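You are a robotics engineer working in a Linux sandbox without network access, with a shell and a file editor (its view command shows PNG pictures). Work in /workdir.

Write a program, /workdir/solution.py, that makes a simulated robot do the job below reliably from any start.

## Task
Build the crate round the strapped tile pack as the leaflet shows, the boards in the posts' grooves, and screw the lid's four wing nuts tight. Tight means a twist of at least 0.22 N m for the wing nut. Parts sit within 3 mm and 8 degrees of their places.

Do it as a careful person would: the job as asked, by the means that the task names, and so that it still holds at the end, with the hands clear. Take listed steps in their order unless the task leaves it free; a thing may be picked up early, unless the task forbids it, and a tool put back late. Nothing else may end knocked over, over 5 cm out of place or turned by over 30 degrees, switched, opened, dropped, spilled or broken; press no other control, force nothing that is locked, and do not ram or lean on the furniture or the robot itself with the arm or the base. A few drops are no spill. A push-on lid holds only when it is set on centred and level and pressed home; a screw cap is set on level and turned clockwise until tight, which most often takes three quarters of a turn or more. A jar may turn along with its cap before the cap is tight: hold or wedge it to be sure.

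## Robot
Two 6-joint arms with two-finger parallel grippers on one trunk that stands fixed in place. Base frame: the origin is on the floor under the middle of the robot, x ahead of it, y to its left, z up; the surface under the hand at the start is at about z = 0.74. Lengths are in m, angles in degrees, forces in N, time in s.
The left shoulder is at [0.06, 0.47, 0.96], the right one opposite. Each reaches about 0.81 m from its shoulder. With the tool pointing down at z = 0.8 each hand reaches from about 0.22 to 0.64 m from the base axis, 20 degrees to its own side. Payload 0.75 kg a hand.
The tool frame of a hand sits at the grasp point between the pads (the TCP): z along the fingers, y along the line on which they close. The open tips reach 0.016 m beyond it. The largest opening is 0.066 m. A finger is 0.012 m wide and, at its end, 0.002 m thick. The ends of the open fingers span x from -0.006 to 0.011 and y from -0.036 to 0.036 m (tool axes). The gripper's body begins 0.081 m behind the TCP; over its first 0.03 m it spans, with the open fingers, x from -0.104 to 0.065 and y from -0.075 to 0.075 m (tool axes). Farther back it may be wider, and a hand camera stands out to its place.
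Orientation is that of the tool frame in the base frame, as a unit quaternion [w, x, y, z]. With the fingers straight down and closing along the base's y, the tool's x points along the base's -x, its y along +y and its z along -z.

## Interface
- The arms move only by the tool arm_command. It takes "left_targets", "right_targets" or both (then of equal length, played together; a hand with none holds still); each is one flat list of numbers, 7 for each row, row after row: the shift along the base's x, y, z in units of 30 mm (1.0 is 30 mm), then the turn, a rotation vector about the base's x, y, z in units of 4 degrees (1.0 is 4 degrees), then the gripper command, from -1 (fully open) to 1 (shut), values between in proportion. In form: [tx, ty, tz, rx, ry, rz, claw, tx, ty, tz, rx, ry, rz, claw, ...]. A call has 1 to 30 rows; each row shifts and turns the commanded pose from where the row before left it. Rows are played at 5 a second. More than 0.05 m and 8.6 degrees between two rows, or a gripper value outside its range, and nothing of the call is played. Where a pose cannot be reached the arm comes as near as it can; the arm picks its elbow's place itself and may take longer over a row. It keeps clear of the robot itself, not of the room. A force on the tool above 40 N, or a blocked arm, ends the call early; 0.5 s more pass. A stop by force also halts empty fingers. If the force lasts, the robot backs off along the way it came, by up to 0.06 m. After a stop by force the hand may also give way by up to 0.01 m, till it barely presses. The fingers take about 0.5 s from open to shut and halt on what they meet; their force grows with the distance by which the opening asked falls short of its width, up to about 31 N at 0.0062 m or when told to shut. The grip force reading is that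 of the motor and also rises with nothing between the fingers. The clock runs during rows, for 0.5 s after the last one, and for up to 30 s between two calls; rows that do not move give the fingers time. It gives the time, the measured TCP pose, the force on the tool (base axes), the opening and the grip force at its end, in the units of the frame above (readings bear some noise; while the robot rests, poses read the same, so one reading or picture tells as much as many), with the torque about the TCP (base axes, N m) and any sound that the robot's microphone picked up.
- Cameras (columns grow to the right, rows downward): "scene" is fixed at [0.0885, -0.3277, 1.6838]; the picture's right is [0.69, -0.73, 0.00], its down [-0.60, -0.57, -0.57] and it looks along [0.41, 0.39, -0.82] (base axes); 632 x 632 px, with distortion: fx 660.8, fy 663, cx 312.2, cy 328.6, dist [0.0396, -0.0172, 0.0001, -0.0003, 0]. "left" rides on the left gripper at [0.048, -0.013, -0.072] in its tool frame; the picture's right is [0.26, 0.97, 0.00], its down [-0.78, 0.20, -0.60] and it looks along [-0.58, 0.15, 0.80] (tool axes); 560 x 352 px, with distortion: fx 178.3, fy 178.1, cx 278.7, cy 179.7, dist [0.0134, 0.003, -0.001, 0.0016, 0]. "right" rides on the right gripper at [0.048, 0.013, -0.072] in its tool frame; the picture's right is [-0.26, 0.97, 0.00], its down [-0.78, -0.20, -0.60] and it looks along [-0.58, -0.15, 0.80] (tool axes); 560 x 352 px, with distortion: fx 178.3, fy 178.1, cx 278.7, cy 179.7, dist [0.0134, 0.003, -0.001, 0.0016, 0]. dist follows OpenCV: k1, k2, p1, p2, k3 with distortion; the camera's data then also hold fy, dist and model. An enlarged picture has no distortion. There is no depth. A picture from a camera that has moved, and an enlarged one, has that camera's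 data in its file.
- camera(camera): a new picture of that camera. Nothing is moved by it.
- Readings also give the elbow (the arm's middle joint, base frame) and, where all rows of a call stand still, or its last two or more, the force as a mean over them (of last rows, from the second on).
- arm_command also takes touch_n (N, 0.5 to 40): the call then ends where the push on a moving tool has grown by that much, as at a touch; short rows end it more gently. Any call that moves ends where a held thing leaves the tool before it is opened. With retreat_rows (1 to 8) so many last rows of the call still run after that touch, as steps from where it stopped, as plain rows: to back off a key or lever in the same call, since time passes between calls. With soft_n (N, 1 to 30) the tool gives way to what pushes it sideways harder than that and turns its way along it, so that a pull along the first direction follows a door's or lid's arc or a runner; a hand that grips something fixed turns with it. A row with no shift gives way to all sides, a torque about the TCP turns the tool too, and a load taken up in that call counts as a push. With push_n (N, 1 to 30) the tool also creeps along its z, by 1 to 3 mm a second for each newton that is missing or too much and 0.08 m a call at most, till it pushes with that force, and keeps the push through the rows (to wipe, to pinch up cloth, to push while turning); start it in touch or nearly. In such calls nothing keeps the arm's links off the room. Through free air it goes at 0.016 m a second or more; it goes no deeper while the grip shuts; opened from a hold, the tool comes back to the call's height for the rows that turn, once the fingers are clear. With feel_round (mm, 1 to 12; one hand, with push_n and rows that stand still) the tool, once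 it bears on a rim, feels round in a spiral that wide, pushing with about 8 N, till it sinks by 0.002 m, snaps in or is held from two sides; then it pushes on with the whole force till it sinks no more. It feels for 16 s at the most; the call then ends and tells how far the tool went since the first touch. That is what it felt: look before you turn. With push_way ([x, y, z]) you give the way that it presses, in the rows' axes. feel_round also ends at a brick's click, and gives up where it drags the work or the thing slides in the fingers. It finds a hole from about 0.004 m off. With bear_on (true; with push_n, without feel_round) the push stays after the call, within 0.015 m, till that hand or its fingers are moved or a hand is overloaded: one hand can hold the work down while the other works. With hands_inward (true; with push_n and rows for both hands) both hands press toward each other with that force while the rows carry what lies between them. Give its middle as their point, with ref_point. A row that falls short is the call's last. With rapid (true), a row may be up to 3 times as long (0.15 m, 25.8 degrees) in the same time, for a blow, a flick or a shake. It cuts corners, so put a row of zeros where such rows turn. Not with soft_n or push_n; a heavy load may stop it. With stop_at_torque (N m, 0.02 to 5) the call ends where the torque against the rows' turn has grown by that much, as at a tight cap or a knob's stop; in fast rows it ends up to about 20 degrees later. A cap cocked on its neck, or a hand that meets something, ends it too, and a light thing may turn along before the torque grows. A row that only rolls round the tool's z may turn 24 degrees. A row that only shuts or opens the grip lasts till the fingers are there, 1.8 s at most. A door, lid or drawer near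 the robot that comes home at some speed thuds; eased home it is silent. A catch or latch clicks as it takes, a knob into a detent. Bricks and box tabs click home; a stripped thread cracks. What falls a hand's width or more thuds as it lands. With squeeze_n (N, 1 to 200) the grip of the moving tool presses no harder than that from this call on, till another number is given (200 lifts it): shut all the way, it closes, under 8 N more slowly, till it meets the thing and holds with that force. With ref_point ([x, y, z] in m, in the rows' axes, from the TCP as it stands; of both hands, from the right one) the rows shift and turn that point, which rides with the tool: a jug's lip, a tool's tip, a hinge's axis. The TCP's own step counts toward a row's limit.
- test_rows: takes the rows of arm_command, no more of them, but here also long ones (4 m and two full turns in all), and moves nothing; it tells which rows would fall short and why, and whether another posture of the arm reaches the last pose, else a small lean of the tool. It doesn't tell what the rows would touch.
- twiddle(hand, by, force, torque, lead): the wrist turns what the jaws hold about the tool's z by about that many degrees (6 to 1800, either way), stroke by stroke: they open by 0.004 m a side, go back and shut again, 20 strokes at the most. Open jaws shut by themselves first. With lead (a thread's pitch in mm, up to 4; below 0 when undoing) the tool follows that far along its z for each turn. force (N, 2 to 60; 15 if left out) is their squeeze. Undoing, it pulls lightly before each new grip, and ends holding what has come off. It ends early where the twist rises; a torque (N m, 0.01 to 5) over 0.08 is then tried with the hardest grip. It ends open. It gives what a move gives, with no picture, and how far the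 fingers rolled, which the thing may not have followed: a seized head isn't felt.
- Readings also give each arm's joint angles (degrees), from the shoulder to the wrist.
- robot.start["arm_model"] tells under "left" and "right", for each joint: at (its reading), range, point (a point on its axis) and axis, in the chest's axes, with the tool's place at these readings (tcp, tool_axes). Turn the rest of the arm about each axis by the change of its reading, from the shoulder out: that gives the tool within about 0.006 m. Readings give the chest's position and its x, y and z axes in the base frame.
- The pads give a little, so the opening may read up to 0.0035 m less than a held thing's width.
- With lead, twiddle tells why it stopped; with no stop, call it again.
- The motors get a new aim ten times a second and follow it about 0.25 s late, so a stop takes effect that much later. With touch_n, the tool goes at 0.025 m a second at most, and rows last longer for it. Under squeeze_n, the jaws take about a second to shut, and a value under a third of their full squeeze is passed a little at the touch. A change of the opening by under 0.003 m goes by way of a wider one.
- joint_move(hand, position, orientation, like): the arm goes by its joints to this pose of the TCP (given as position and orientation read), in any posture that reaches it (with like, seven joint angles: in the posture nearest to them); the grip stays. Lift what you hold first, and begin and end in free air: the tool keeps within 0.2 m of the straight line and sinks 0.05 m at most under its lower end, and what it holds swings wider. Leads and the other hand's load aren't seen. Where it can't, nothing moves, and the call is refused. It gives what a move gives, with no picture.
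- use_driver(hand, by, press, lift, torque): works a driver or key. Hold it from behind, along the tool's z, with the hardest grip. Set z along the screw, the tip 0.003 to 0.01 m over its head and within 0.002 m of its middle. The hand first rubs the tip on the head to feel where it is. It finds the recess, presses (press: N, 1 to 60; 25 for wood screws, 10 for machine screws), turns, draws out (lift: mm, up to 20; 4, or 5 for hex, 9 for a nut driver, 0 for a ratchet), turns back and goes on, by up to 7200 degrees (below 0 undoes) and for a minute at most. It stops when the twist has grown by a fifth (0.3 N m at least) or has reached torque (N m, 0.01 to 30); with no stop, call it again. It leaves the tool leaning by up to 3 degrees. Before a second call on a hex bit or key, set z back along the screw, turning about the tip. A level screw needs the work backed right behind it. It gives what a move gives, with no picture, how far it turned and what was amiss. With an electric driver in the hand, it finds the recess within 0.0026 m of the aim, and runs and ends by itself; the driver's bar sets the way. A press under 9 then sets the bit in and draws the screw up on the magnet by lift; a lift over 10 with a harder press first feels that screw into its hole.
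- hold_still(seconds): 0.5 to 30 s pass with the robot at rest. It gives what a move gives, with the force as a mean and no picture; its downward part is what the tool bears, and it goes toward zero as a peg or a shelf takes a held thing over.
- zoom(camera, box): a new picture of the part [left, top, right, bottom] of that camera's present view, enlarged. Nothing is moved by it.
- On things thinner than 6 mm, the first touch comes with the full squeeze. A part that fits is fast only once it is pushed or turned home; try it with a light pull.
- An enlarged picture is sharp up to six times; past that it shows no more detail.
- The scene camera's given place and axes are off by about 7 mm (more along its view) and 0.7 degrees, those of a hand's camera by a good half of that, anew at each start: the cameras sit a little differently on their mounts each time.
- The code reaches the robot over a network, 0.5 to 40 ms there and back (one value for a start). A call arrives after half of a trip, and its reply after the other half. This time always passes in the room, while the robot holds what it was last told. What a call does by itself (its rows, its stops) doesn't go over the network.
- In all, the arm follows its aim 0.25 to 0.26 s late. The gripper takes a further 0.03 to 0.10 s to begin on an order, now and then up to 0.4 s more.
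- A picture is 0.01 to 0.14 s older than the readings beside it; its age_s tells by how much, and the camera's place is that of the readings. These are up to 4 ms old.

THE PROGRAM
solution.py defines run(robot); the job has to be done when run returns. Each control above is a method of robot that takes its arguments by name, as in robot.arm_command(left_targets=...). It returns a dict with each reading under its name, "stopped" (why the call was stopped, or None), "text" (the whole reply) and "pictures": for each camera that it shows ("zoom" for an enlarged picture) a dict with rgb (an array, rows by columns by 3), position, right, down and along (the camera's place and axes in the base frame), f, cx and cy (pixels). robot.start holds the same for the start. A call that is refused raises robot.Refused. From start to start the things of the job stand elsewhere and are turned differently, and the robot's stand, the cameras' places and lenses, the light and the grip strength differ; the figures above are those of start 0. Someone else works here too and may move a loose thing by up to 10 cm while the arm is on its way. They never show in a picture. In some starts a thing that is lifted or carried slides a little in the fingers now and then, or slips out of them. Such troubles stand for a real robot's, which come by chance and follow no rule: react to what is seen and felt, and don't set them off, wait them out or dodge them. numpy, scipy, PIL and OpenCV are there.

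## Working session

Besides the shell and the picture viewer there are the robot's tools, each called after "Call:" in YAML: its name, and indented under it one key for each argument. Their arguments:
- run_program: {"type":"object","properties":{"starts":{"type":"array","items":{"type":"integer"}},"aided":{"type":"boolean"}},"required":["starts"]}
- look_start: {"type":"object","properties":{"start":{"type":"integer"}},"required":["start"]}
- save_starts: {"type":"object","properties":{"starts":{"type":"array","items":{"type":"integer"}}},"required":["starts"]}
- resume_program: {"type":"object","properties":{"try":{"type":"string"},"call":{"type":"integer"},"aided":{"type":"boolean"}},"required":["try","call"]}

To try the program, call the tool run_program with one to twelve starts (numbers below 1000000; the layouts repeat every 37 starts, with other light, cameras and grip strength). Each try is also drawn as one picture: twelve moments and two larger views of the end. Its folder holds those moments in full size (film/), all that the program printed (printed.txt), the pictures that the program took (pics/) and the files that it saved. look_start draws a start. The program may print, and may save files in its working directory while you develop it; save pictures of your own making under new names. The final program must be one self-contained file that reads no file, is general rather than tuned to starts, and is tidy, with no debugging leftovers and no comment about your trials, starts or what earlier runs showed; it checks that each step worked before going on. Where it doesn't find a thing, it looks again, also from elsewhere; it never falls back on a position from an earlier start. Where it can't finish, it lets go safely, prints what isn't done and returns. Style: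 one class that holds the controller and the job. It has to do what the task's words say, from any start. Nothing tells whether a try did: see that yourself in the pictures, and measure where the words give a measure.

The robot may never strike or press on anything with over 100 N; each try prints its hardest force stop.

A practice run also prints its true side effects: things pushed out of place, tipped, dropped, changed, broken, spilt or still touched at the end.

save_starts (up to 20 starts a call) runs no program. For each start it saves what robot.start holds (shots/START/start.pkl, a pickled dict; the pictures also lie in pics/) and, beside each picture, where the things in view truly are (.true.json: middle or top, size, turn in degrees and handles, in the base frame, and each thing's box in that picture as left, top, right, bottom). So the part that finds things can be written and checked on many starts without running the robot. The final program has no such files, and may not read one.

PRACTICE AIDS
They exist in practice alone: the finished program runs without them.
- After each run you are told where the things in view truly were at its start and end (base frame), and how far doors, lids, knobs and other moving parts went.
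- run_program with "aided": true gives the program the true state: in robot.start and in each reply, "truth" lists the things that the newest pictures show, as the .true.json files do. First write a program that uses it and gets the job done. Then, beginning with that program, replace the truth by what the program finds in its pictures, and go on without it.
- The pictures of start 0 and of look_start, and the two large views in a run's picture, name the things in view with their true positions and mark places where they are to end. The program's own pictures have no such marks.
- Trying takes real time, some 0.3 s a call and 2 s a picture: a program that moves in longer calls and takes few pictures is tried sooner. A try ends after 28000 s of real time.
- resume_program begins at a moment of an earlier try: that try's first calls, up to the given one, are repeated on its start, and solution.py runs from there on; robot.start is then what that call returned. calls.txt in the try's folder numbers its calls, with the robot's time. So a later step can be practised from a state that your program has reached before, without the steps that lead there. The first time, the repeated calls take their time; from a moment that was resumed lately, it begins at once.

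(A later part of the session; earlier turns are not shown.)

```bash
cd /workdir; mkdir -p dev; python3 -c "
from PIL import Image
for k in range(0,36,9):
    im=Image.new('RGB',(632*3,632*3))
    for i in range(9):
        im.paste(Image.open(f'shots/{k+i}/pics/000_scene.png'),(632*(i%3),632*(i//3)))
    im.save(f'dev/mont{k}.png')
"
python3 - <<'E'
import json,pickle
for s in range(37):
    T={}
    for c in ['scene','left','right']:
        for t in json.load(open(f'/workdir/shots/{s}/pics/000_{c}.true.json'))['things']:
            T[(t['name'],tuple(t['centre']))]=t
    st=pickle.load(open(f'/workdir/shots/{s}/start.pkl','rb'))
    print('START',s, st['left_position'],st['right_position'],st['pictures']['scene']['position'],st['pictures']['scene']['f'], st['chest position'])
    names=sorted(set(k[0] for k in T))
    for n in names:
        L=[t for k,t in T.items() if k[0]==n]
        print('   ',n,L[0]['size'],L[0]['foot_top_z'],' | '.join(f"{t['centre'][0]:.3f},{t['centre'][1]:.3f},{t['yaw']:.0f}" for t in L))
E
```

```text
START 0 [0.4014, 0.2612, 1.0465] [0.3433, -0.0824, 0.9997] [ 0.0885 -0.3277  1.6838] 660.8 [0.0002, -0.0002, 0.9599]
    crate base [0.2, 0.16, 0.151] [0.74, 0.891] 0.495,0.088,-89
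    crate lid [0.19, 0.15, 0.032] [0.74, 0.772] 0.530,-0.154,89
    grooved post [0.03, 0.03, 0.104] [0.74, 0.844] 0.455,0.267,82 | 0.348,0.129,-2 | 0.674,0.348,88 | 0.503,0.561,1
    long side board [0.132, 0.008, 0.052] [0.748, 0.8] 0.513,0.277,-91 | 0.553,0.276,-91 | 0.593,0.275,-91 | 0.633,0.275,-91
    short side board [0.092, 0.008, 0.052] [0.748, 0.8] 0.304,-0.133,-20 | 0.318,-0.095,-20 | 0.332,-0.058,-20 | 0.346,-0.020,-20
    strapped tile pack [0.099, 0.024, 0.1] [0.74, 0.84] 0.549,0.462,-33
    wing nut [0.038, 0.018, 0.02] [0.74, 0.76] 0.361,-0.233,-31
START 1 [0.3539, 0.3177, 1.0813] [0.3506, -0.0483, 1.008] [0.1044 0.5887 1.7669] 616.1 [0.0002, 0.0001, 0.9601]
    crate base [0.2, 0.16, 0.151] [0.74, 0.891] 0.324,0.136,-166
    crate lid [0.19, 0.15, 0.032] [0.74, 0.772] 0.579,-0.320,-8
    grooved post [0.03, 0.03, 0.104] [0.74, 0.844] 0.636,0.379,47 | 0.483,0.117,-117 | 0.575,0.407,120 | 0.360,0.355,12
    long side board [0.132, 0.008, 0.052] [0.748, 0.8] 0.424,0.331,-110 | 0.462,0.317,-110 | 0.499,0.304,-110 | 0.537,0.290,-110
    short side board [0.092, 0.008, 0.052] [0.748, 0.8] 0.272,-0.179,-12 | 0.280,-0.139,-12 | 0.288,-0.100,-12 | 0.296,-0.061,-12
    strapped tile pack [0.099, 0.024, 0.1] [0.74, 0.84] 0.514,0.493,8
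    wing nut [0.038, 0.018, 0.02] [0.74, 0.76] 0.513,-0.177,19
START 2 [0.3349, 0.1167, 1.0334] [0.3623, -0.2095, 1.0498] [-0.3812  0.857   2.1811] 861.5 [-0.0, -0.0, 0.9599]
    crate base [0.2, 0.16, 0.151] [0.74, 0.891] 0.513,0.061,171
    crate lid [0.19, 0.15, 0.032] [0.74, 0.772] 0.483,-0.151,94
    grooved post [0.03, 0.03, 0.104] [0.74, 0.844] 0.353,0.069,60 | 0.429,0.456,-100 | 0.275,0.117,-154 | 0.403,0.276,-116
    long side board [0.132, 0.008, 0.052] [0.748, 0.8] 0.464,0.244,-93 | 0.504,0.242,-93 | 0.544,0.240,-93 | 0.584,0.238,-93
    short side board [0.092, 0.008, 0.052] [0.748, 0.8] 0.340,-0.269,7 | 0.336,-0.229,7 | 0.331,-0.189,7 | 0.326,-0.150,7
    strapped tile pack [0.099, 0.024, 0.1] [0.74, 0.84] 0.555,0.365,17
    wing nut [0.038, 0.018, 0.02] [0.74, 0.76] 0.254,-0.203,103
START 3 [0.3183, 0.1554, 1.0701] [0.2799, -0.0782, 1.0679] [ 0.1854 -0.6543  1.5813] 575.7 [-0.0, -0.0001, 0.96]
    crate base [0.2, 0.16, 0.151] [0.74, 0.891] 0.564,0.071,-57
    crate lid [0.19, 0.15, 0.032] [0.74, 0.772] 0.617,-0.219,98
    grooved post [0.03, 0.03, 0.104] [0.74, 0.844] 0.331,0.030,-122 | 0.670,0.274,-17 | 0.613,0.466,151 | 0.761,0.374,-89
    long side board [0.132, 0.008, 0.052] [0.748, 0.8] 0.492,0.283,-89 | 0.532,0.283,-89 | 0.572,0.284,-89 | 0.612,0.285,-89
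    short side board [0.092, 0.008, 0.052] [0.748, 0.8] 0.389,-0.279,20 | 0.375,-0.242,20 | 0.361,-0.204,20 | 0.348,-0.167,20
    strapped tile pack [0.099, 0.024, 0.1] [0.74, 0.84] 0.512,0.395,-16
    wing nut [0.038, 0.018, 0.02] [0.74, 0.76] 0.399,-0.045,144
START 4 [0.3614, 0.2111, 1.0529] [0.3832, -0.1674, 0.9674] [-0.171   0.9612  2.2925] 861.5 [-0.0, 0.0001, 0.96]
    crate base [0.2, 0.16, 0.151] [0.74, 0.891] 0.601,0.061,-89
    crate lid [0.19, 0.15, 0.032] [0.74, 0.772] 0.560,-0.195,-105
    grooved post [0.03, 0.03, 0.104] [0.74, 0.844] 0.683,0.257,146 | 0.478,0.036,-11 | 0.382,0.142,43 | 0.361,0.326,-13
    long side board [0.132, 0.008, 0.052] [0.748, 0.8] 0.501,0.317,-113 | 0.538,0.301,-113 | 0.575,0.286,-113 | 0.612,0.270,-113
    short side board [0.092, 0.008, 0.052] [0.748, 0.8] 0.377,-0.173,12 | 0.369,-0.134,12 | 0.360,-0.095,12 | 0.352,-0.056,12
    strapped tile pack [0.099, 0.024, 0.1] [0.74, 0.84] 0.554,0.482,1
    wing nut [0.038, 0.018, 0.02] [0.74, 0.76] 0.676,-0.439,18
START 5 [0.3607, 0.6715, 0.9794] [0.36, -0.2139, 1.0501] [-0.0182  0.7109  1.7337] 639.9 [0.0001, 0.0, 0.9599]
    crate base [0.2, 0.16, 0.151] [0.74, 0.891] 0.542,-0.078,87
    crate lid [0.19, 0.15, 0.032] [0.74, 0.772] 0.597,-0.293,-178
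    grooved post [0.03, 0.03, 0.104] [0.74, 0.844] 0.401,0.390,-70 | 0.388,0.229,-179 | 0.415,0.027,-157 | 0.423,0.176,-61
    long side board [0.132, 0.008, 0.052] [0.748, 0.8] 0.555,0.248,-88 | 0.595,0.249,-88 | 0.635,0.251,-88 | 0.675,0.252,-88
    short side board [0.092, 0.008, 0.052] [0.748, 0.8] 0.353,-0.322,0 | 0.353,-0.282,0 | 0.353,-0.242,0 | 0.353,-0.202,0
    strapped tile pack [0.099, 0.024, 0.1] [0.74, 0.84] 0.660,0.384,18
    wing nut [0.038, 0.018, 0.02] [0.74, 0.76] 0.405,-0.035,52
START 6 [0.3289, 0.1315, 1.0152] [0.4276, -0.2384, 1.0006] [ 0.1751 -0.3732  1.9163] 526.6 [-0.0, 0.0001, 0.9603]
    crate base [0.2, 0.16, 0.151] [0.74, 0.891] 0.425,-0.001,-11
    crate lid [0.19, 0.15, 0.032] [0.74, 0.772] 0.699,-0.475,-147
    grooved post [0.03, 0.03, 0.104] [0.74, 0.844] 0.595,0.027,112 | 0.300,0.334,-36 | 0.615,0.185,-127 | 0.281,0.405,-35
    long side board [0.132, 0.008, 0.052] [0.748, 0.8] 0.390,0.214,-98 | 0.430,0.208,-98 | 0.469,0.203,-98 | 0.509,0.198,-98
    short side board [0.092, 0.008, 0.052] [0.748, 0.8] 0.389,-0.415,8 | 0.383,-0.376,8 | 0.378,-0.336,8 | 0.372,-0.296,8
    strapped tile pack [0.099, 0.024, 0.1] [0.74, 0.84] 0.515,0.327,19
    wing nut [0.038, 0.018, 0.02] [0.74, 0.76] 0.335,-0.159,36
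START 7 [0.3303, 0.1284, 1.0111] [0.3227, -0.1467, 1.024] [0.0915 0.7602 1.3724] 735.9 [0.0, -0.0, 0.9598]
    crate base [0.2, 0.16, 0.151] [0.74, 0.891] 0.474,0.024,-86
    crate lid [0.19, 0.15, 0.032] [0.74, 0.772] 0.493,-0.234,-80
    grooved post [0.03, 0.03, 0.104] [0.74, 0.844] 0.342,0.228,138 | 0.311,-0.017,-43 | 0.674,0.326,-129 | 0.422,0.175,73
    long side board [0.132, 0.008, 0.052] [0.748, 0.8] 0.432,0.284,-83 | 0.472,0.289,-83 | 0.512,0.293,-83 | 0.551,0.298,-83
    short side board [0.092, 0.008, 0.052] [0.748, 0.8] 0.339,-0.240,14 | 0.329,-0.201,14 | 0.320,-0.162,14 | 0.310,-0.123,14
    strapped tile pack [0.099, 0.024, 0.1] [0.74, 0.84] 0.455,0.399,13
    wing nut [0.038, 0.018, 0.02] [0.74, 0.76] 0.657,-0.317,2
START 8 [0.2734, 0.0966, 1.0755] [0.2669, -0.1147, 1.0868] [0.0821 0.8287 1.4642] 712.3 [-0.0001, 0.0, 0.9598]
    crate base [0.2, 0.16, 0.151] [0.74, 0.891] 0.400,0.048,176
    crate lid [0.19, 0.15, 0.032] [0.74, 0.772] 0.458,-0.175,-93
    grooved post [0.03, 0.03, 0.104] [0.74, 0.844] 0.270,0.510,-73 | 0.353,0.282,-101 | 0.591,0.091,-68 | 0.559,0.397,172
    long side board [0.132, 0.008, 0.052] [0.748, 0.8] 0.486,0.269,-109 | 0.523,0.256,-109 | 0.561,0.243,-109 | 0.599,0.230,-109
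    short side board [0.092, 0.008, 0.052] [0.748, 0.8] 0.311,-0.256,10 | 0.304,-0.217,10 | 0.297,-0.178,10 | 0.290,-0.138,10
    strapped tile pack [0.099, 0.024, 0.1] [0.74, 0.84] 0.423,0.412,28
    wing nut [0.038, 0.018, 0.02] [0.74, 0.76] 0.381,-0.353,-72
START 9 [0.326, 0.1383, 0.9994] [0.2725, -0.0993, 1.0676] [0.1643 0.7439 1.4495] 772.4 [0.0001, 0.0, 0.9599]
    crate base [0.2, 0.16, 0.151] [0.74, 0.891] 0.471,0.020,170
    crate lid [0.19, 0.15, 0.032] [0.74, 0.772] 0.579,-0.359,175
    grooved post [0.03, 0.03, 0.104] [0.74, 0.844] 0.261,0.045,46 | 0.343,0.346,138 | 0.660,0.288,-168 | 0.327,0.159,84
    long side board [0.132, 0.008, 0.052] [0.748, 0.8] 0.404,0.226,-84 | 0.444,0.230,-84 | 0.483,0.234,-84 | 0.523,0.238,-84
    short side board [0.092, 0.008, 0.052] [0.748, 0.8] 0.304,-0.257,-1 | 0.305,-0.217,-1 | 0.306,-0.177,-1 | 0.307,-0.137,-1
    strapped tile pack [0.099, 0.024, 0.1] [0.74, 0.84] 0.513,0.382,5
    wing nut [0.038, 0.018, 0.02] [0.74, 0.76] 0.323,-0.475,88
START 10 [0.2814, 0.0734, 1.0758] [0.372, -0.1914, 1.0292] [-0.0385  0.7558  1.9313] 861.5 [0.0001, 0.0, 0.9602]
    crate base [0.2, 0.16, 0.151] [0.74, 0.891] 0.288,-0.018,84
    crate lid [0.19, 0.15, 0.032] [0.74, 0.772] 0.476,-0.036,92
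    grooved post [0.03, 0.03, 0.104] [0.74, 0.844] 0.309,0.151,-102 | 0.337,0.266,-144 | 0.558,0.097,-120 | 0.255,0.135,94
    long side board [0.132, 0.008, 0.052] [0.748, 0.8] 0.424,0.242,-70 | 0.462,0.256,-70 | 0.499,0.269,-70 | 0.537,0.282,-70
    short side board [0.092, 0.008, 0.052] [0.748, 0.8] 0.361,-0.321,12 | 0.352,-0.282,12 | 0.344,-0.243,12 | 0.335,-0.204,12
    strapped tile pack [0.099, 0.024, 0.1] [0.74, 0.84] 0.513,0.381,6
    wing nut [0.038, 0.018, 0.02] [0.74, 0.76] 0.483,-0.300,30
START 11 [0.2627, 0.123, 1.0837] [0.3441, -0.0819, 1.0136] [0.3142 0.8081 1.4677] 601.3 [-0.0001, 0.0001, 0.96]
    crate base [0.2, 0.16, 0.151] [0.74, 0.891] 0.402,0.054,-39
    crate lid [0.19, 0.15, 0.032] [0.74, 0.772] 0.526,-0.190,-89
    grooved post [0.03, 0.03, 0.104] [0.74, 0.844] 0.653,0.114,7 | 0.663,0.350,-39 | 0.319,0.285,102 | 0.307,0.481,47
    long side board [0.132, 0.008, 0.052] [0.748, 0.8] 0.460,0.298,-65 | 0.496,0.314,-65 | 0.533,0.331,-65 | 0.569,0.348,-65
    short side board [0.092, 0.008, 0.052] [0.748, 0.8] 0.354,-0.253,3 | 0.352,-0.213,3 | 0.350,-0.173,3 | 0.348,-0.133,3
    strapped tile pack [0.099, 0.024, 0.1] [0.74, 0.84] 0.529,0.463,7
    wing nut [0.038, 0.018, 0.02] [0.74, 0.76] 0.410,-0.468,-43
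START 12 [0.3703, 0.1941, 0.997] [0.4006, -0.1187, 0.9658] [0.3243 0.8082 1.5523] 620.2 [-0.0, -0.0, 0.96]
    crate base [0.2, 0.16, 0.151] [0.74, 0.891] 0.370,0.119,148
    crate lid [0.19, 0.15, 0.032] [0.74, 0.772] 0.471,-0.162,-93
    grooved post [0.03, 0.03, 0.104] [0.74, 0.844] 0.279,0.336,93 | 0.662,0.362,84 | 0.546,0.120,-59 | 0.277,0.543,-81
    long side board [0.132, 0.008, 0.052] [0.748, 0.8] 0.356,0.323,-85 | 0.395,0.326,-85 | 0.435,0.329,-85 | 0.475,0.333,-85
    short side board [0.092, 0.008, 0.052] [0.748, 0.8] 0.303,-0.234,0 | 0.302,-0.194,0 | 0.302,-0.154,0 | 0.302,-0.114,0
    strapped tile pack [0.099, 0.024, 0.1] [0.74, 0.84] 0.406,0.474,-30
    wing nut [0.038, 0.018, 0.02] [0.74, 0.76] 0.290,-0.411,-14
START 13 [0.3572, 0.3004, 1.005] [0.3479, -0.066, 1.0228] [0.2898 0.7044 1.6581] 589.2 [0.0, -0.0, 0.9599]
    crate base [0.2, 0.16, 0.151] [0.74, 0.891] 0.329,0.063,-2
    crate lid [0.19, 0.15, 0.032] [0.74, 0.772] 0.482,-0.165,-95
    grooved post [0.03, 0.03, 0.104] [0.74, 0.844] 0.271,0.513,171 | 0.544,0.117,-75 | 0.603,0.518,-11 | 0.337,0.328,61
    long side board [0.132, 0.008, 0.052] [0.748, 0.8] 0.416,0.316,-89 | 0.456,0.317,-89 | 0.496,0.318,-89 | 0.536,0.319,-89
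    short side board [0.092, 0.008, 0.052] [0.748, 0.8] 0.291,-0.231,4 | 0.288,-0.191,4 | 0.286,-0.151,4 | 0.283,-0.111,4
    strapped tile pack [0.099, 0.024, 0.1] [0.74, 0.84] 0.473,0.458,27
    wing nut [0.038, 0.018, 0.02] [0.74, 0.76] 0.602,-0.218,-70
START 14 [0.3062, 0.1787, 1.0973] [0.3488, -0.0602, 0.9916] [0.1206 1.0197 1.4649] 715.7 [-0.0001, -0.0002, 0.96]
    crate base [0.2, 0.16, 0.151] [0.74, 0.891] 0.556,0.111,94
    crate lid [0.19, 0.15, 0.032] [0.74, 0.772] 0.509,-0.136,-1
    grooved post [0.03, 0.03, 0.104] [0.74, 0.844] 0.374,0.357,-50 | 0.429,0.507,178 | 0.313,0.263,11 | 0.419,0.680,14
    long side board [0.132, 0.008, 0.052] [0.748, 0.8] 0.481,0.362,-121 | 0.515,0.341,-121 | 0.549,0.321,-121 | 0.584,0.300,-121
    short side board [0.092, 0.008, 0.052] [0.748, 0.8] 0.297,-0.166,-23 | 0.313,-0.130,-23 | 0.329,-0.093,-23 | 0.344,-0.056,-23
    strapped tile pack [0.099, 0.024, 0.1] [0.74, 0.84] 0.558,0.531,-30
    wing nut [0.038, 0.018, 0.02] [0.74, 0.76] 0.704,-0.268,-20
START 15 [0.2788, 0.0818, 1.0902] [0.371, -0.1929, 1.0286] [-0.3684  0.6066  2.3296] 861.5 [0.0, 0.0001, 0.9601]
    crate base [0.2, 0.16, 0.151] [0.74, 0.891] 0.346,-0.008,-179
    crate lid [0.19, 0.15, 0.032] [0.74, 0.772] 0.506,-0.243,83
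    grooved post [0.03, 0.03, 0.104] [0.74, 0.844] 0.276,0.133,-165 | 0.578,0.361,174 | 0.328,0.341,24 | 0.664,0.396,76
    long side board [0.132, 0.008, 0.052] [0.748, 0.8] 0.411,0.187,-118 | 0.447,0.168,-118 | 0.482,0.150,-118 | 0.518,0.131,-118
    short side board [0.092, 0.008, 0.052] [0.748, 0.8] 0.314,-0.260,-9 | 0.320,-0.220,-9 | 0.327,-0.181,-9 | 0.333,-0.141,-9
    strapped tile pack [0.099, 0.024, 0.1] [0.74, 0.84] 0.417,0.350,13
    wing nut [0.038, 0.018, 0.02] [0.74, 0.76] 0.375,-0.435,109
START 16 [0.3356, 0.2504, 1.071] [0.3508, -0.0462, 1.0183] [ 0.2734 -0.4408  1.7196] 641.9 [0.0002, 0.0001, 0.9598]
    crate base [0.2, 0.16, 0.151] [0.74, 0.891] 0.416,0.108,-3
    crate lid [0.19, 0.15, 0.032] [0.74, 0.772] 0.486,-0.115,178
    grooved post [0.03, 0.03, 0.104] [0.74, 0.844] 0.333,0.253,105 | 0.479,0.565,-137 | 0.288,0.319,15 | 0.290,0.472,100
    long side board [0.132, 0.008, 0.052] [0.748, 0.8] 0.438,0.312,-106 | 0.477,0.301,-106 | 0.515,0.290,-106 | 0.554,0.279,-106
    short side board [0.092, 0.008, 0.052] [0.748, 0.8] 0.285,-0.195,0 | 0.285,-0.155,0 | 0.285,-0.115,0 | 0.285,-0.075,0
    strapped tile pack [0.099, 0.024, 0.1] [0.74, 0.84] 0.458,0.456,27
    wing nut [0.038, 0.018, 0.02] [0.74, 0.76] 0.264,0.108,20
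START 17 [0.3376, 0.107, 0.9897] [0.3825, -0.1677, 0.9673] [ 0.0533 -0.6727  1.6263] 614.6 [-0.0, 0.0001, 0.9599]
    crate base [0.2, 0.16, 0.151] [0.74, 0.891] 0.438,-0.045,-77
    crate lid [0.19, 0.15, 0.032] [0.74, 0.772] 0.517,-0.330,-83
    grooved post [0.03, 0.03, 0.104] [0.74, 0.844] 0.220,0.058,82 | 0.520,0.304,140 | 0.270,0.133,-56 | 0.333,0.340,178
    long side board [0.132, 0.008, 0.052] [0.748, 0.8] 0.342,0.188,-82 | 0.382,0.194,-82 | 0.421,0.199,-82 | 0.461,0.204,-82
    short side board [0.092, 0.008, 0.052] [0.748, 0.8] 0.321,-0.330,17 | 0.310,-0.292,17 | 0.298,-0.253,17 | 0.287,-0.215,17
    strapped tile pack [0.099, 0.024, 0.1] [0.74, 0.84] 0.431,0.342,-7
    wing nut [0.038, 0.018, 0.02] [0.74, 0.76] 0.469,-0.525,29
START 18 [0.4027, 0.1133, 0.9667] [0.4057, -0.2478, 1.0227] [0.2242 0.6074 1.6934] 669.6 [0.0001, -0.0, 0.9601]
    crate base [0.2, 0.16, 0.151] [0.74, 0.891] 0.370,-0.001,141
    crate lid [0.19, 0.15, 0.032] [0.74, 0.772] 0.465,-0.249,-94
    grooved post [0.03, 0.03, 0.104] [0.74, 0.844] 0.601,0.117,133 | 0.376,0.399,60 | 0.260,0.180,-40 | 0.473,0.443,25
    long side board [0.132, 0.008, 0.052] [0.748, 0.8] 0.372,0.240,-100 | 0.411,0.233,-100 | 0.450,0.226,-100 | 0.490,0.219,-100
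    short side board [0.092, 0.008, 0.052] [0.748, 0.8] 0.272,-0.289,-25 | 0.289,-0.252,-25 | 0.306,-0.216,-25 | 0.322,-0.179,-25
    strapped tile pack [0.099, 0.024, 0.1] [0.74, 0.84] 0.515,0.348,-22
    wing nut [0.038, 0.018, 0.02] [0.74, 0.76] 0.353,-0.465,-174
START 19 [0.3313, 0.1235, 1.0191] [0.3222, -0.1477, 1.0635] [-0.6089  1.1216  1.8001] 861.5 [-0.0, 0.0, 0.96]
    crate base [0.2, 0.16, 0.151] [0.74, 0.891] 0.448,0.010,-68
    crate lid [0.19, 0.15, 0.032] [0.74, 0.772] 0.518,-0.257,-161
    grooved post [0.03, 0.03, 0.104] [0.74, 0.844] 0.278,0.000,-62 | 0.378,0.435,-91 | 0.664,0.400,-19 | 0.587,0.271,74
    long side board [0.132, 0.008, 0.052] [0.748, 0.8] 0.346,0.268,-107 | 0.384,0.256,-107 | 0.422,0.244,-107 | 0.460,0.232,-107
    short side board [0.092, 0.008, 0.052] [0.748, 0.8] 0.273,-0.286,-5 | 0.277,-0.246,-5 | 0.280,-0.206,-5 | 0.283,-0.166,-5
    strapped tile pack [0.099, 0.024, 0.1] [0.74, 0.84] 0.470,0.369,-38
    wing nut [0.038, 0.018, 0.02] [0.74, 0.76] 0.465,-0.466,155
START 20 [0.288, 0.0363, 1.0498] [0.336, -0.2496, 1.0729] [-0.3975  0.7334  2.2275] 861.5 [-0.0001, 0.0001, 0.96]
    crate base [0.2, 0.16, 0.151] [0.74, 0.891] 0.483,-0.060,6
    crate lid [0.19, 0.15, 0.032] [0.74, 0.772] 0.654,-0.356,-176
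    grooved post [0.03, 0.03, 0.104] [0.74, 0.844] 0.377,0.278,2 | 0.637,0.056,41 | 0.295,0.004,78 | 0.457,0.368,-123
    long side board [0.132, 0.008, 0.052] [0.748, 0.8] 0.414,0.166,-91 | 0.454,0.165,-91 | 0.494,0.164,-91 | 0.534,0.163,-91
    short side board [0.092, 0.008, 0.052] [0.748, 0.8] 0.295,-0.308,-21 | 0.309,-0.271,-21 | 0.323,-0.233,-21 | 0.337,-0.196,-21
    strapped tile pack [0.099, 0.024, 0.1] [0.74, 0.84] 0.581,0.302,23
    wing nut [0.038, 0.018, 0.02] [0.74, 0.76] 0.448,-0.214,-135
START 21 [0.3444, 0.0822, 0.9662] [0.3728, -0.1897, 1.0134] [0.1235 0.7212 1.8507] 842.9 [-0.0001, -0.0001, 0.9599]
    crate base [0.2, 0.16, 0.151] [0.74, 0.891] 0.541,-0.067,-172
    crate lid [0.19, 0.15, 0.032] [0.74, 0.772] 0.484,-0.292,-100
    grooved post [0.03, 0.03, 0.104] [0.74, 0.844] 0.439,0.077,-133 | 0.379,0.297,159 | 0.296,-0.043,-61 | 0.355,0.227,-65
    long side board [0.132, 0.008, 0.052] [0.748, 0.8] 0.525,0.123,-68 | 0.562,0.138,-68 | 0.599,0.153,-68 | 0.636,0.168,-68
    short side board [0.092, 0.008, 0.052] [0.748, 0.8] 0.319,-0.225,7 | 0.314,-0.185,7 | 0.309,-0.145,7 | 0.304,-0.106,7
    strapped tile pack [0.099, 0.024, 0.1] [0.74, 0.84] 0.498,0.304,13
    wing nut [0.038, 0.018, 0.02] [0.74, 0.76] 0.267,-0.443,99
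START 22 [0.3617, 0.2111, 1.0495] [0.3464, -0.0723, 1.0014] [ 0.1468 -0.1878  1.8414] 514.3 [-0.0, 0.0001, 0.9599]
    crate base [0.2, 0.16, 0.151] [0.74, 0.891] 0.472,0.010,-110
    crate lid [0.19, 0.15, 0.032] [0.74, 0.772] 0.574,-0.235,-84
    grooved post [0.03, 0.03, 0.104] [0.74, 0.844] 0.437,0.174,105 | 0.667,0.088,-150 | 0.340,0.344,83 | 0.426,0.225,-179
    long side board [0.132, 0.008, 0.052] [0.748, 0.8] 0.533,0.225,-89 | 0.573,0.225,-89 | 0.613,0.226,-89 | 0.653,0.227,-89
    short side board [0.092, 0.008, 0.052] [0.748, 0.8] 0.410,-0.281,2 | 0.409,-0.241,2 | 0.407,-0.201,2 | 0.406,-0.161,2
    strapped tile pack [0.099, 0.024, 0.1] [0.74, 0.84] 0.508,0.391,-5
    wing nut [0.038, 0.018, 0.02] [0.74, 0.76] 0.606,-0.445,2
START 23 [0.4294, 0.3677, 1.0672] [0.3505, -0.0475, 1.0029] [-0.1549  0.7011  1.9422] 810.9 [0.0, 0.0001, 0.9601]
    crate base [0.2, 0.16, 0.151] [0.74, 0.891] 0.357,0.090,152
    crate lid [0.19, 0.15, 0.032] [0.74, 0.772] 0.457,-0.164,-86
    grooved post [0.03, 0.03, 0.104] [0.74, 0.844] 0.418,0.247,-138 | 0.370,0.512,-73 | 0.491,0.294,9
    long side board [0.132, 0.008, 0.052] [0.748, 0.8] 0.310,0.386,-104 | 0.349,0.377,-104 | 0.388,0.367,-104 | 0.426,0.357,-104
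    short side board [0.092, 0.008, 0.052] [0.748, 0.8] 0.288,-0.190,2 | 0.286,-0.151,2 | 0.284,-0.111,2 | 0.283,-0.071,2
    strapped tile pack [0.099, 0.024, 0.1] [0.74, 0.84] 0.534,0.452,29
    wing nut [0.038, 0.018, 0.02] [0.74, 0.76] 0.614,-0.267,-3 | 0.228,-0.366,77
START 24 [0.3629, 0.2093, 1.0589] [0.3429, -0.0886, 1.0369] [-0.436   0.8615  2.1917] 861.5 [0.0, -0.0, 0.9599]
    crate base [0.2, 0.16, 0.151] [0.74, 0.891] 0.441,0.089,-162
    crate lid [0.19, 0.15, 0.032] [0.74, 0.772] 0.527,-0.136,-90
    grooved post [0.03, 0.03, 0.104] [0.74, 0.844] 0.672,0.397,-102 | 0.449,0.524,81 | 0.309,0.314,86 | 0.346,0.382,-69
    long side board [0.132, 0.008, 0.052] [0.748, 0.8] 0.460,0.285,-90 | 0.500,0.285,-90 | 0.540,0.285,-90 | 0.580,0.285,-90
    short side board [0.092, 0.008, 0.052] [0.748, 0.8] 0.326,-0.253,-8 | 0.332,-0.213,-8 | 0.337,-0.173,-8 | 0.343,-0.134,-8
    strapped tile pack [0.099, 0.024, 0.1] [0.74, 0.84] 0.556,0.444,-2
    wing nut [0.038, 0.018, 0.02] [0.74, 0.76] 0.647,-0.233,0
START 25 [0.4213, 0.3158, 1.0491] [0.2808, -0.0717, 1.0702] [0.1261 0.8425 1.3999] 633.7 [0.0, -0.0002, 0.9599]
    crate base [0.2, 0.16, 0.151] [0.74, 0.891] 0.496,0.108,-174
    crate lid [0.19, 0.15, 0.032] [0.74, 0.772] 0.634,-0.161,82
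    grooved post [0.03, 0.03, 0.104] [0.74, 0.844] 0.366,0.257,-32 | 0.695,0.184,20 | 0.648,0.460,174 | 0.682,0.555,115
    long side board [0.132, 0.008, 0.052] [0.748, 0.8] 0.465,0.284,-78 | 0.504,0.292,-78 | 0.543,0.301,-78 | 0.582,0.309,-78
    short side board [0.092, 0.008, 0.052] [0.748, 0.8] 0.467,-0.256,-8 | 0.473,-0.216,-8 | 0.478,-0.176,-8 | 0.484,-0.137,-8
    strapped tile pack [0.099, 0.024, 0.1] [0.74, 0.84] 0.448,0.480,8
    wing nut [0.038, 0.018, 0.02] [0.74, 0.76] 0.355,-0.032,-59
START 26 [0.3452, 0.078, 0.9661] [0.3377, -0.2474, 1.0832] [0.0771 0.9018 2.2204] 861.5 [-0.0001, 0.0, 0.96]
    crate base [0.2, 0.16, 0.151] [0.74, 0.891] 0.507,-0.040,26
    crate lid [0.19, 0.15, 0.032] [0.74, 0.772] 0.522,-0.268,-88
    grooved post [0.03, 0.03, 0.104] [0.74, 0.844] 0.285,0.246,-133 | 0.268,-0.008,109 | 0.340,0.031,-127 | 0.345,0.319,154
    long side board [0.132, 0.008, 0.052] [0.748, 0.8] 0.407,0.161,-91 | 0.447,0.160,-91 | 0.487,0.160,-91 | 0.527,0.159,-91
    short side board [0.092, 0.008, 0.052] [0.748, 0.8] 0.367,-0.316,34 | 0.344,-0.283,34 | 0.322,-0.250,34 | 0.300,-0.216,34
    strapped tile pack [0.099, 0.024, 0.1] [0.74, 0.84] 0.588,0.297,-21
    wing nut [0.038, 0.018, 0.02] [0.74, 0.76] 0.446,-0.469,113
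START 27 [0.3283, 0.1341, 1.0291] [0.3101, -0.1715, 1.0801] [0.0489 0.4496 1.7527] 613.2 [-0.0, 0.0, 0.9602]
    crate base [0.2, 0.16, 0.151] [0.74, 0.891] 0.308,-0.006,172
    crate lid [0.19, 0.15, 0.032] [0.74, 0.772] 0.459,-0.311,-95
    grooved post [0.03, 0.03, 0.104] [0.74, 0.844] 0.523,-0.096,-138 | 0.459,0.448,130 | 0.555,0.166,-167 | 0.352,0.367,76
    long side board [0.132, 0.008, 0.052] [0.748, 0.8] 0.335,0.212,-96 | 0.375,0.208,-96 | 0.415,0.204,-96 | 0.454,0.199,-96
    short side board [0.092, 0.008, 0.052] [0.748, 0.8] 0.285,-0.356,9 | 0.279,-0.317,9 | 0.273,-0.277,9 | 0.267,-0.238,9
    strapped tile pack [0.099, 0.024, 0.1] [0.74, 0.84] 0.565,0.330,28
    wing nut [0.038, 0.018, 0.02] [0.74, 0.76] 0.276,-0.485,-42
START 28 [0.3345, 0.118, 1.003] [0.3317, -0.1226, 0.9878] [0.2655 1.1578 1.5672] 861.5 [-0.0001, -0.0, 0.96]
    crate base [0.2, 0.16, 0.151] [0.74, 0.891] 0.501,-0.026,18
    crate lid [0.19, 0.15, 0.032] [0.74, 0.772] 0.515,-0.245,-90
    grooved post [0.03, 0.03, 0.104] [0.74, 0.844] 0.329,0.061,-172 | 0.318,0.362,160 | 0.484,0.366,50 | 0.287,0.477,-160
    long side board [0.132, 0.008, 0.052] [0.748, 0.8] 0.440,0.240,-90 | 0.480,0.241,-90 | 0.520,0.241,-90 | 0.560,0.241,-90
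    short side board [0.092, 0.008, 0.052] [0.748, 0.8] 0.313,-0.306,8 | 0.307,-0.266,8 | 0.301,-0.227,8 | 0.296,-0.187,8
    strapped tile pack [0.099, 0.024, 0.1] [0.74, 0.84] 0.527,0.425,0
    wing nut [0.038, 0.018, 0.02] [0.74, 0.76] 0.388,-0.351,106
START 29 [0.3439, 0.0869, 1.0415] [0.3558, -0.2204, 1.0351] [-0.174  -0.6908  2.0442] 721.4 [-0.0001, -0.0001, 0.9601]
    crate base [0.2, 0.16, 0.151] [0.74, 0.891] 0.328,-0.117,73
    crate lid [0.19, 0.15, 0.032] [0.74, 0.772] 0.576,-0.496,88
    grooved post [0.03, 0.03, 0.104] [0.74, 0.844] 0.354,0.328,0 | 0.223,0.165,-106 | 0.383,0.250,-169 | 0.476,-0.002,-156
    long side board [0.132, 0.008, 0.052] [0.748, 0.8] 0.299,0.107,-81 | 0.339,0.113,-81 | 0.378,0.119,-81 | 0.418,0.126,-81
    short side board [0.092, 0.008, 0.052] [0.748, 0.8] 0.395,-0.408,19 | 0.382,-0.370,19 | 0.369,-0.332,19 | 0.356,-0.294,19
    strapped tile pack [0.099, 0.024, 0.1] [0.74, 0.84] 0.459,0.303,8
    wing nut [0.038, 0.018, 0.02] [0.74, 0.76] 0.595,-0.256,103
START 30 [0.3883, 0.1553, 0.9677] [0.3842, -0.2382, 1.0136] [ 0.0868 -0.6961  2.0042] 861.5 [-0.0001, 0.0001, 0.96]
    crate base [0.2, 0.16, 0.151] [0.74, 0.891] 0.573,-0.012,-80
    crate lid [0.19, 0.15, 0.032] [0.74, 0.772] 0.516,-0.315,94
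    grooved post [0.03, 0.03, 0.104] [0.74, 0.844] 0.356,0.191,10 | 0.303,0.046,86 | 0.432,0.119,2 | 0.429,0.450,-174
    long side board [0.132, 0.008, 0.052] [0.748, 0.8] 0.573,0.238,-72 | 0.611,0.250,-72 | 0.649,0.263,-72 | 0.687,0.275,-72
    short side board [0.092, 0.008, 0.052] [0.748, 0.8] 0.362,-0.322,2 | 0.360,-0.282,2 | 0.358,-0.242,2 | 0.357,-0.202,2
    strapped tile pack [0.099, 0.024, 0.1] [0.74, 0.84] 0.594,0.428,23
    wing nut [0.038, 0.018, 0.02] [0.74, 0.76] 0.626,-0.172,-124
START 31 [0.3565, 0.2192, 1.0465] [0.3991, -0.1245, 0.9666] [-0.3462  1.1677  1.9716] 861.5 [-0.0001, -0.0, 0.96]
    crate base [0.2, 0.16, 0.151] [0.74, 0.891] 0.508,0.002,80
    crate lid [0.19, 0.15, 0.032] [0.74, 0.772] 0.443,-0.233,-88
    grooved post [0.03, 0.03, 0.104] [0.74, 0.844] 0.349,-0.026,-178 | 0.301,0.091,150 | 0.314,0.414,-87 | 0.429,0.446,63
    long side board [0.132, 0.008, 0.052] [0.748, 0.8] 0.356,0.228,-73 | 0.394,0.240,-73 | 0.432,0.252,-73 | 0.471,0.264,-73
    short side board [0.092, 0.008, 0.052] [0.748, 0.8] 0.296,-0.269,4 | 0.293,-0.229,4 | 0.290,-0.189,4 | 0.287,-0.149,4
    strapped tile pack [0.099, 0.024, 0.1] [0.74, 0.84] 0.593,0.374,-32
    wing nut [0.038, 0.018, 0.02] [0.74, 0.76] 0.322,-0.375,-70
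START 32 [0.3311, 0.1258, 0.9979] [0.3255, -0.1396, 1.0477] [-0.3553  0.9942  2.0875] 861.5 [-0.0001, -0.0, 0.9601]
    crate base [0.2, 0.16, 0.151] [0.74, 0.891] 0.546,-0.018,92
    crate lid [0.19, 0.15, 0.032] [0.74, 0.772] 0.577,-0.263,-79
    grooved post [0.03, 0.03, 0.104] [0.74, 0.844] 0.405,-0.020,-107 | 0.586,0.321,16 | 0.312,0.187,-35 | 0.374,0.225,-140
    long side board [0.132, 0.008, 0.052] [0.748, 0.8] 0.618,0.184,-67 | 0.655,0.200,-67 | 0.692,0.215,-67 | 0.729,0.231,-67
    short side board [0.092, 0.008, 0.052] [0.748, 0.8] 0.368,-0.272,-10 | 0.376,-0.233,-10 | 0.383,-0.193,-10 | 0.390,-0.154,-10
    strapped tile pack [0.099, 0.024, 0.1] [0.74, 0.84] 0.589,0.379,-8
    wing nut [0.038, 0.018, 0.02] [0.74, 0.76] 0.340,-0.052,116
START 33 [0.2722, 0.0997, 1.07] [0.2766, -0.0865, 1.0516] [-0.4339  0.8839  2.2027] 861.5 [0.0, -0.0, 0.9601]
    crate base [0.2, 0.16, 0.151] [0.74, 0.891] 0.467,0.081,-68
    crate lid [0.19, 0.15, 0.032] [0.74, 0.772] 0.464,-0.388,100
    grooved post [0.03, 0.03, 0.104] [0.74, 0.844] 0.301,0.264,58 | 0.241,0.013,-107 | 0.271,0.077,167 | 0.250,0.321,53
    long side board [0.132, 0.008, 0.052] [0.748, 0.8] 0.446,0.308,-86 | 0.486,0.311,-86 | 0.526,0.314,-86 | 0.566,0.317,-86
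    short side board [0.092, 0.008, 0.052] [0.748, 0.8] 0.302,-0.242,9 | 0.296,-0.203,9 | 0.290,-0.163,9 | 0.283,-0.124,9
    strapped tile pack [0.099, 0.024, 0.1] [0.74, 0.84] 0.377,0.479,18
    wing nut [0.038, 0.018, 0.02] [0.74, 0.76] 0.248,-0.447,64
START 34 [0.3308, 0.1262, 1.0189] [0.2773, -0.0842, 1.0595] [-0.2424  0.9455  2.2205] 861.5 [0.0001, 0.0001, 0.96]
    crate base [0.2, 0.16, 0.151] [0.74, 0.891] 0.527,0.061,-2
    crate lid [0.19, 0.15, 0.032] [0.74, 0.772] 0.540,-0.156,-102
    grooved post [0.03, 0.03, 0.104] [0.74, 0.844] 0.313,0.224,145 | 0.342,0.369,78 | 0.409,0.189,-157 | 0.312,0.007,137
    long side board [0.132, 0.008, 0.052] [0.748, 0.8] 0.475,0.255,-80 | 0.515,0.262,-80 | 0.554,0.269,-80 | 0.594,0.275,-80
    short side board [0.092, 0.008, 0.052] [0.748, 0.8] 0.311,-0.241,-3 | 0.313,-0.201,-3 | 0.315,-0.161,-3 | 0.317,-0.121,-3
    strapped tile pack [0.099, 0.024, 0.1] [0.74, 0.84] 0.401,0.478,-30
    wing nut [0.038, 0.018, 0.02] [0.74, 0.76] 0.351,-0.440,64
START 35 [0.3808, 0.1732, 0.966] [0.3923, -0.1423, 0.9663] [0.3299 0.7599 1.5047] 677.7 [0.0, 0.0, 0.9599]
    crate base [0.2, 0.16, 0.151] [0.74, 0.891] 0.415,0.085,-87
    crate lid [0.19, 0.15, 0.032] [0.74, 0.772] 0.465,-0.195,-90
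    grooved post [0.03, 0.03, 0.104] [0.74, 0.844] 0.583,0.132,3 | 0.529,0.438,49 | 0.414,0.232,-105 | 0.246,0.161,-83
    long side board [0.132, 0.008, 0.052] [0.748, 0.8] 0.473,0.300,-97 | 0.512,0.295,-97 | 0.552,0.291,-97 | 0.592,0.286,-97
    short side board [0.092, 0.008, 0.052] [0.748, 0.8] 0.306,-0.294,-4 | 0.310,-0.254,-4 | 0.313,-0.215,-4 | 0.316,-0.175,-4
    strapped tile pack [0.099, 0.024, 0.1] [0.74, 0.84] 0.340,0.390,29
    wing nut [0.038, 0.018, 0.02] [0.74, 0.76] 0.282,-0.003,-9
START 36 [0.3437, 0.6944, 0.981] [0.3534, -0.2242, 1.0588] [ 0.336  -0.6743  1.6628] 536.8 [0.0002, 0.0, 0.9599]
    crate base [0.2, 0.16, 0.151] [0.74, 0.891] 0.526,-0.048,178
    crate lid [0.19, 0.15, 0.032] [0.74, 0.772] 0.615,-0.245,-90
    grooved post [0.03, 0.03, 0.104] [0.74, 0.844] 0.554,0.396,87 | 0.492,0.412,-105 | 0.459,0.220,-107 | 0.437,0.098,162
    long side board [0.132, 0.008, 0.052] [0.748, 0.8] 0.528,0.155,-104 | 0.567,0.146,-104 | 0.606,0.136,-104 | 0.645,0.127,-104
    short side board [0.092, 0.008, 0.052] [0.748, 0.8] 0.459,-0.307,8 | 0.454,-0.267,8 | 0.448,-0.228,8 | 0.442,-0.188,8
    strapped tile pack [0.099, 0.024, 0.1] [0.74, 0.84] 0.675,0.414,-18
    wing nut [0.038, 0.018, 0.02] [0.74, 0.76] 0.502,-0.495,-130
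```

View /workdir/dev/mont0.png

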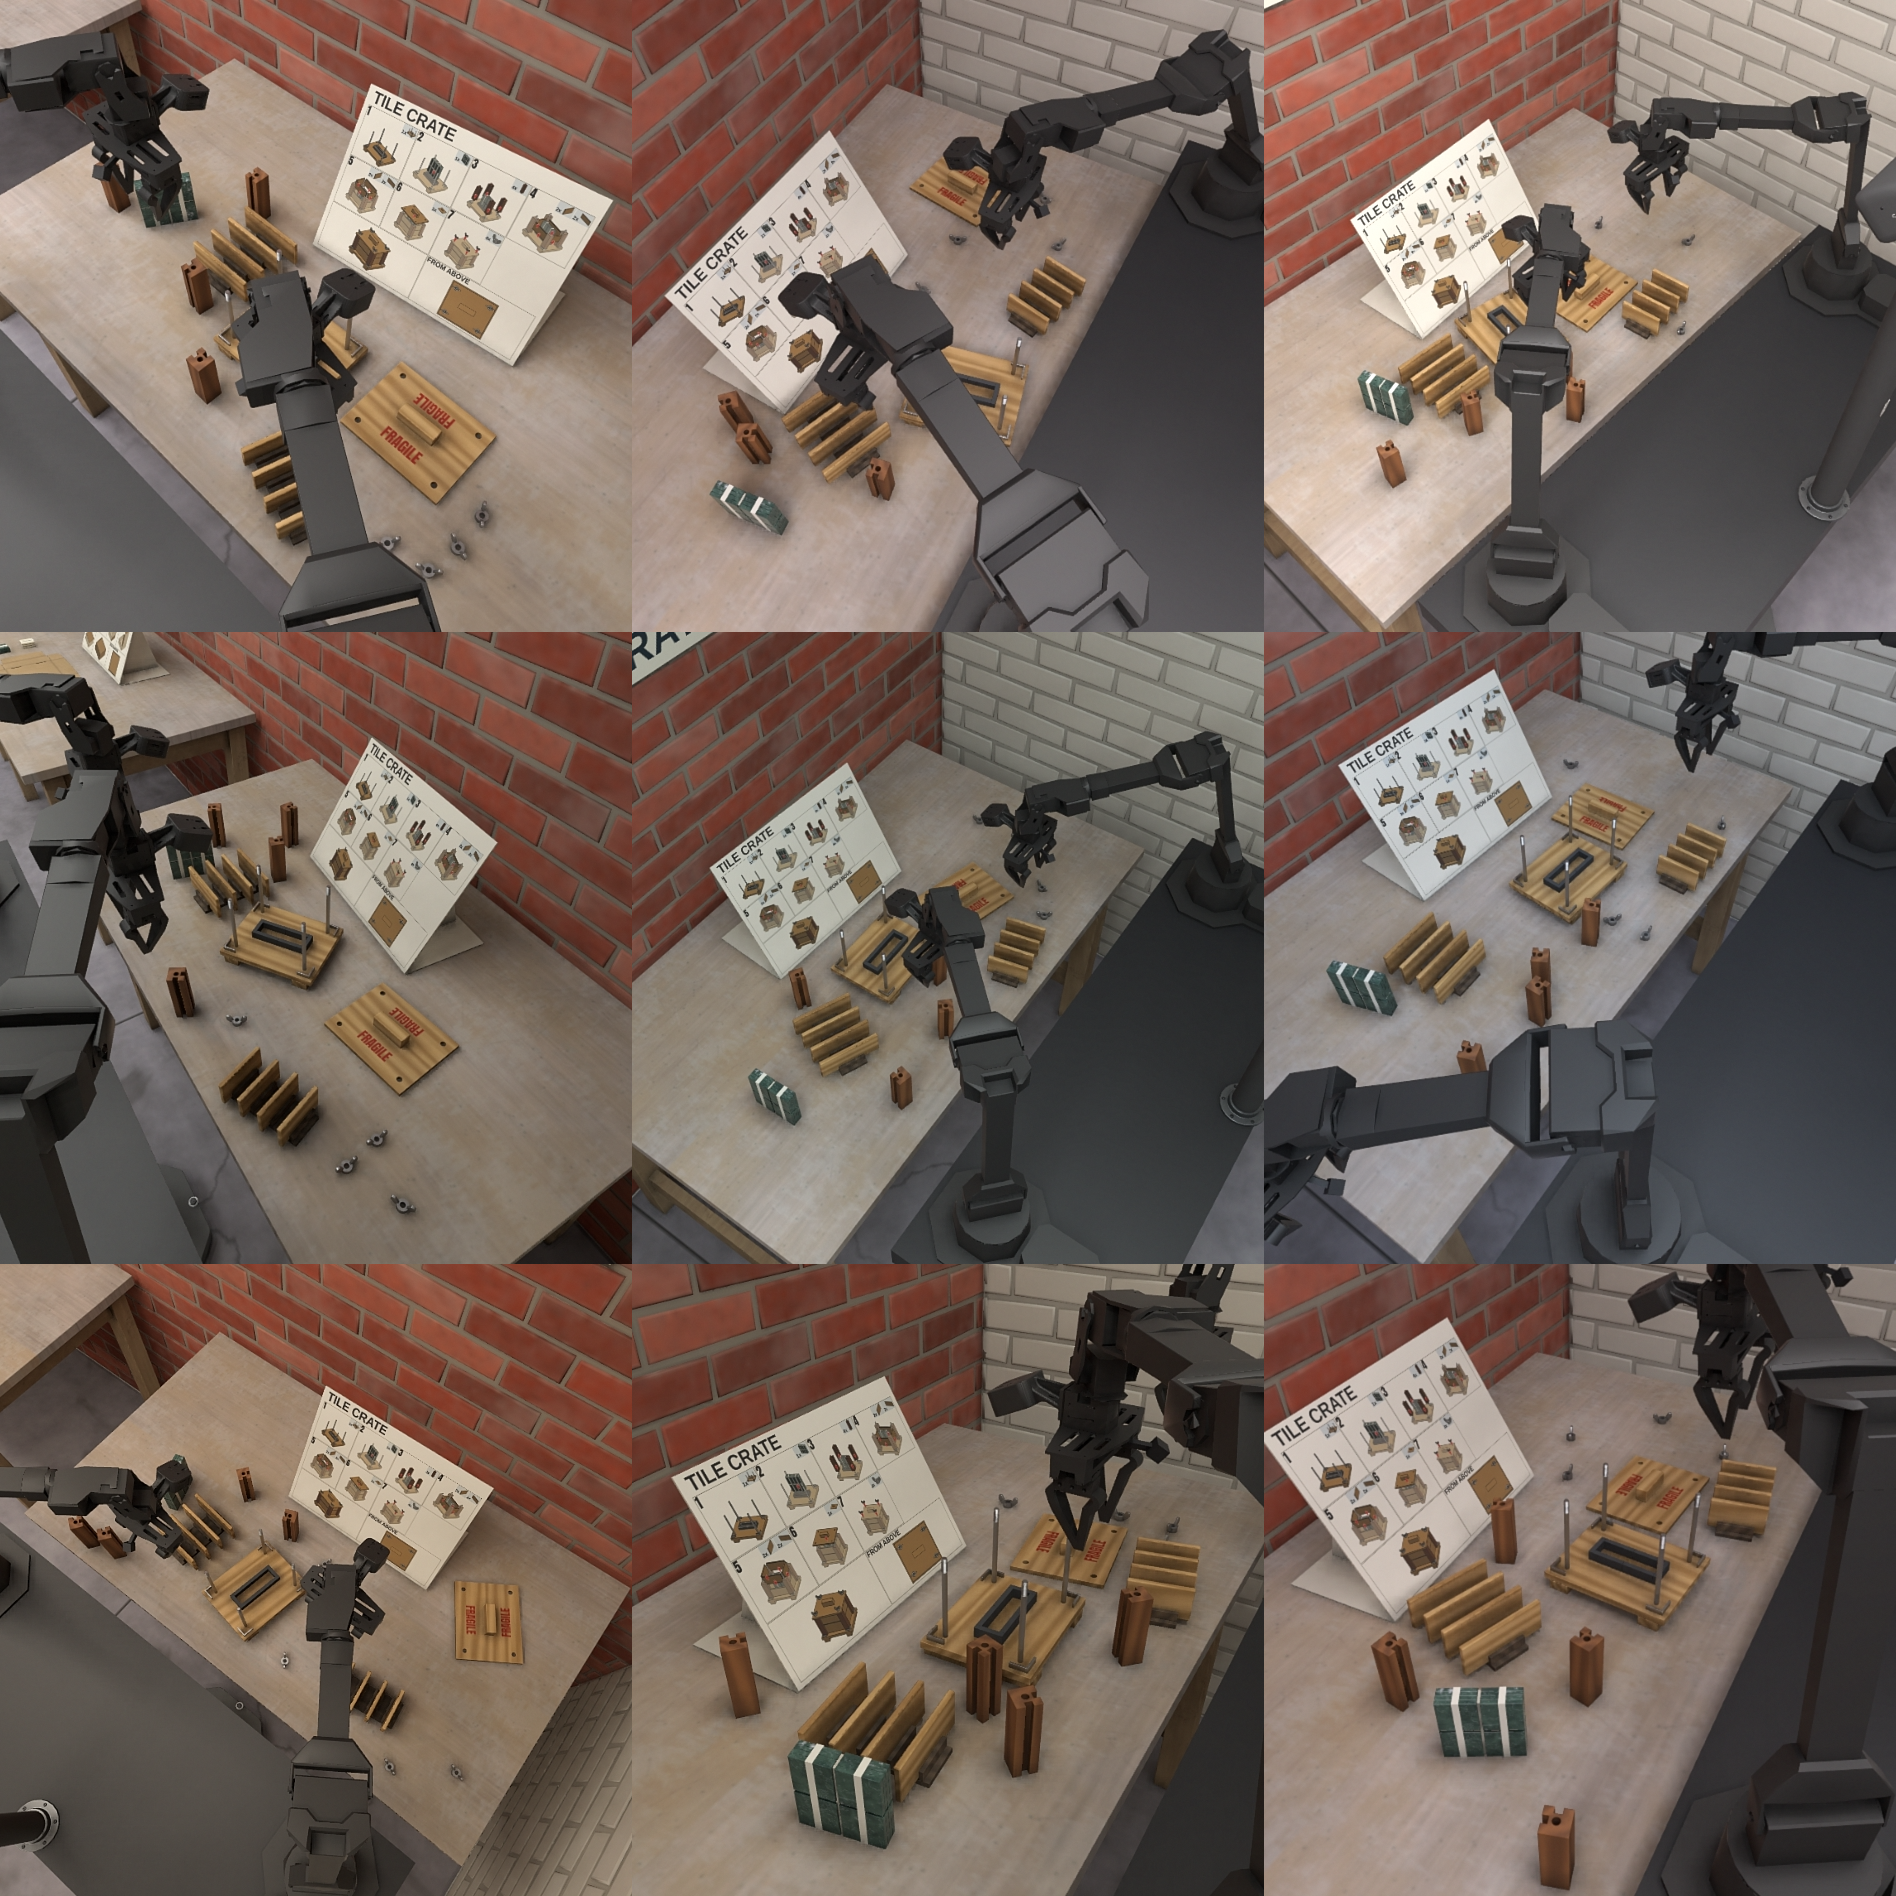

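```bash
cd /workdir; cat > solution.py <<'E'
import numpy as np, pickle, time
from PIL import Image
def run(robot):
    print([m for m in dir(robot) if not m.startswith('_')])
    print(robot.start.keys())
    boxes={'leaf':[40,110,340,410],'l1':[70,200,180,310],'l2':[140,170,250,280],'l3':[190,140,295,245],'l4':[90,280,200,390],'l5':[160,240,270,350],'l6':[240,220,340,320],
      'base':[275,240,465,430],'base2':[290,330,400,440],'posts':[310,360,430,520],'pack':[140,390,340,590],'lid':[370,220,510,360],'short':[480,240,590,370]}
    for k,b in boxes.items():
        t=time.time()
        r=robot.zoom(camera='scene',box=b)
        p=r['pictures']['zoom']
        print(k,p['rgb'].shape,{kk:vv for kk,vv in p.items() if kk!='rgb'},time.time()-t)
        Image.fromarray(p['rgb']).save(f'z_{k}.png')
    print(r['text'])
    print(r.keys())
    print(r.get('truth'))
E
```

```text
(no output)
```

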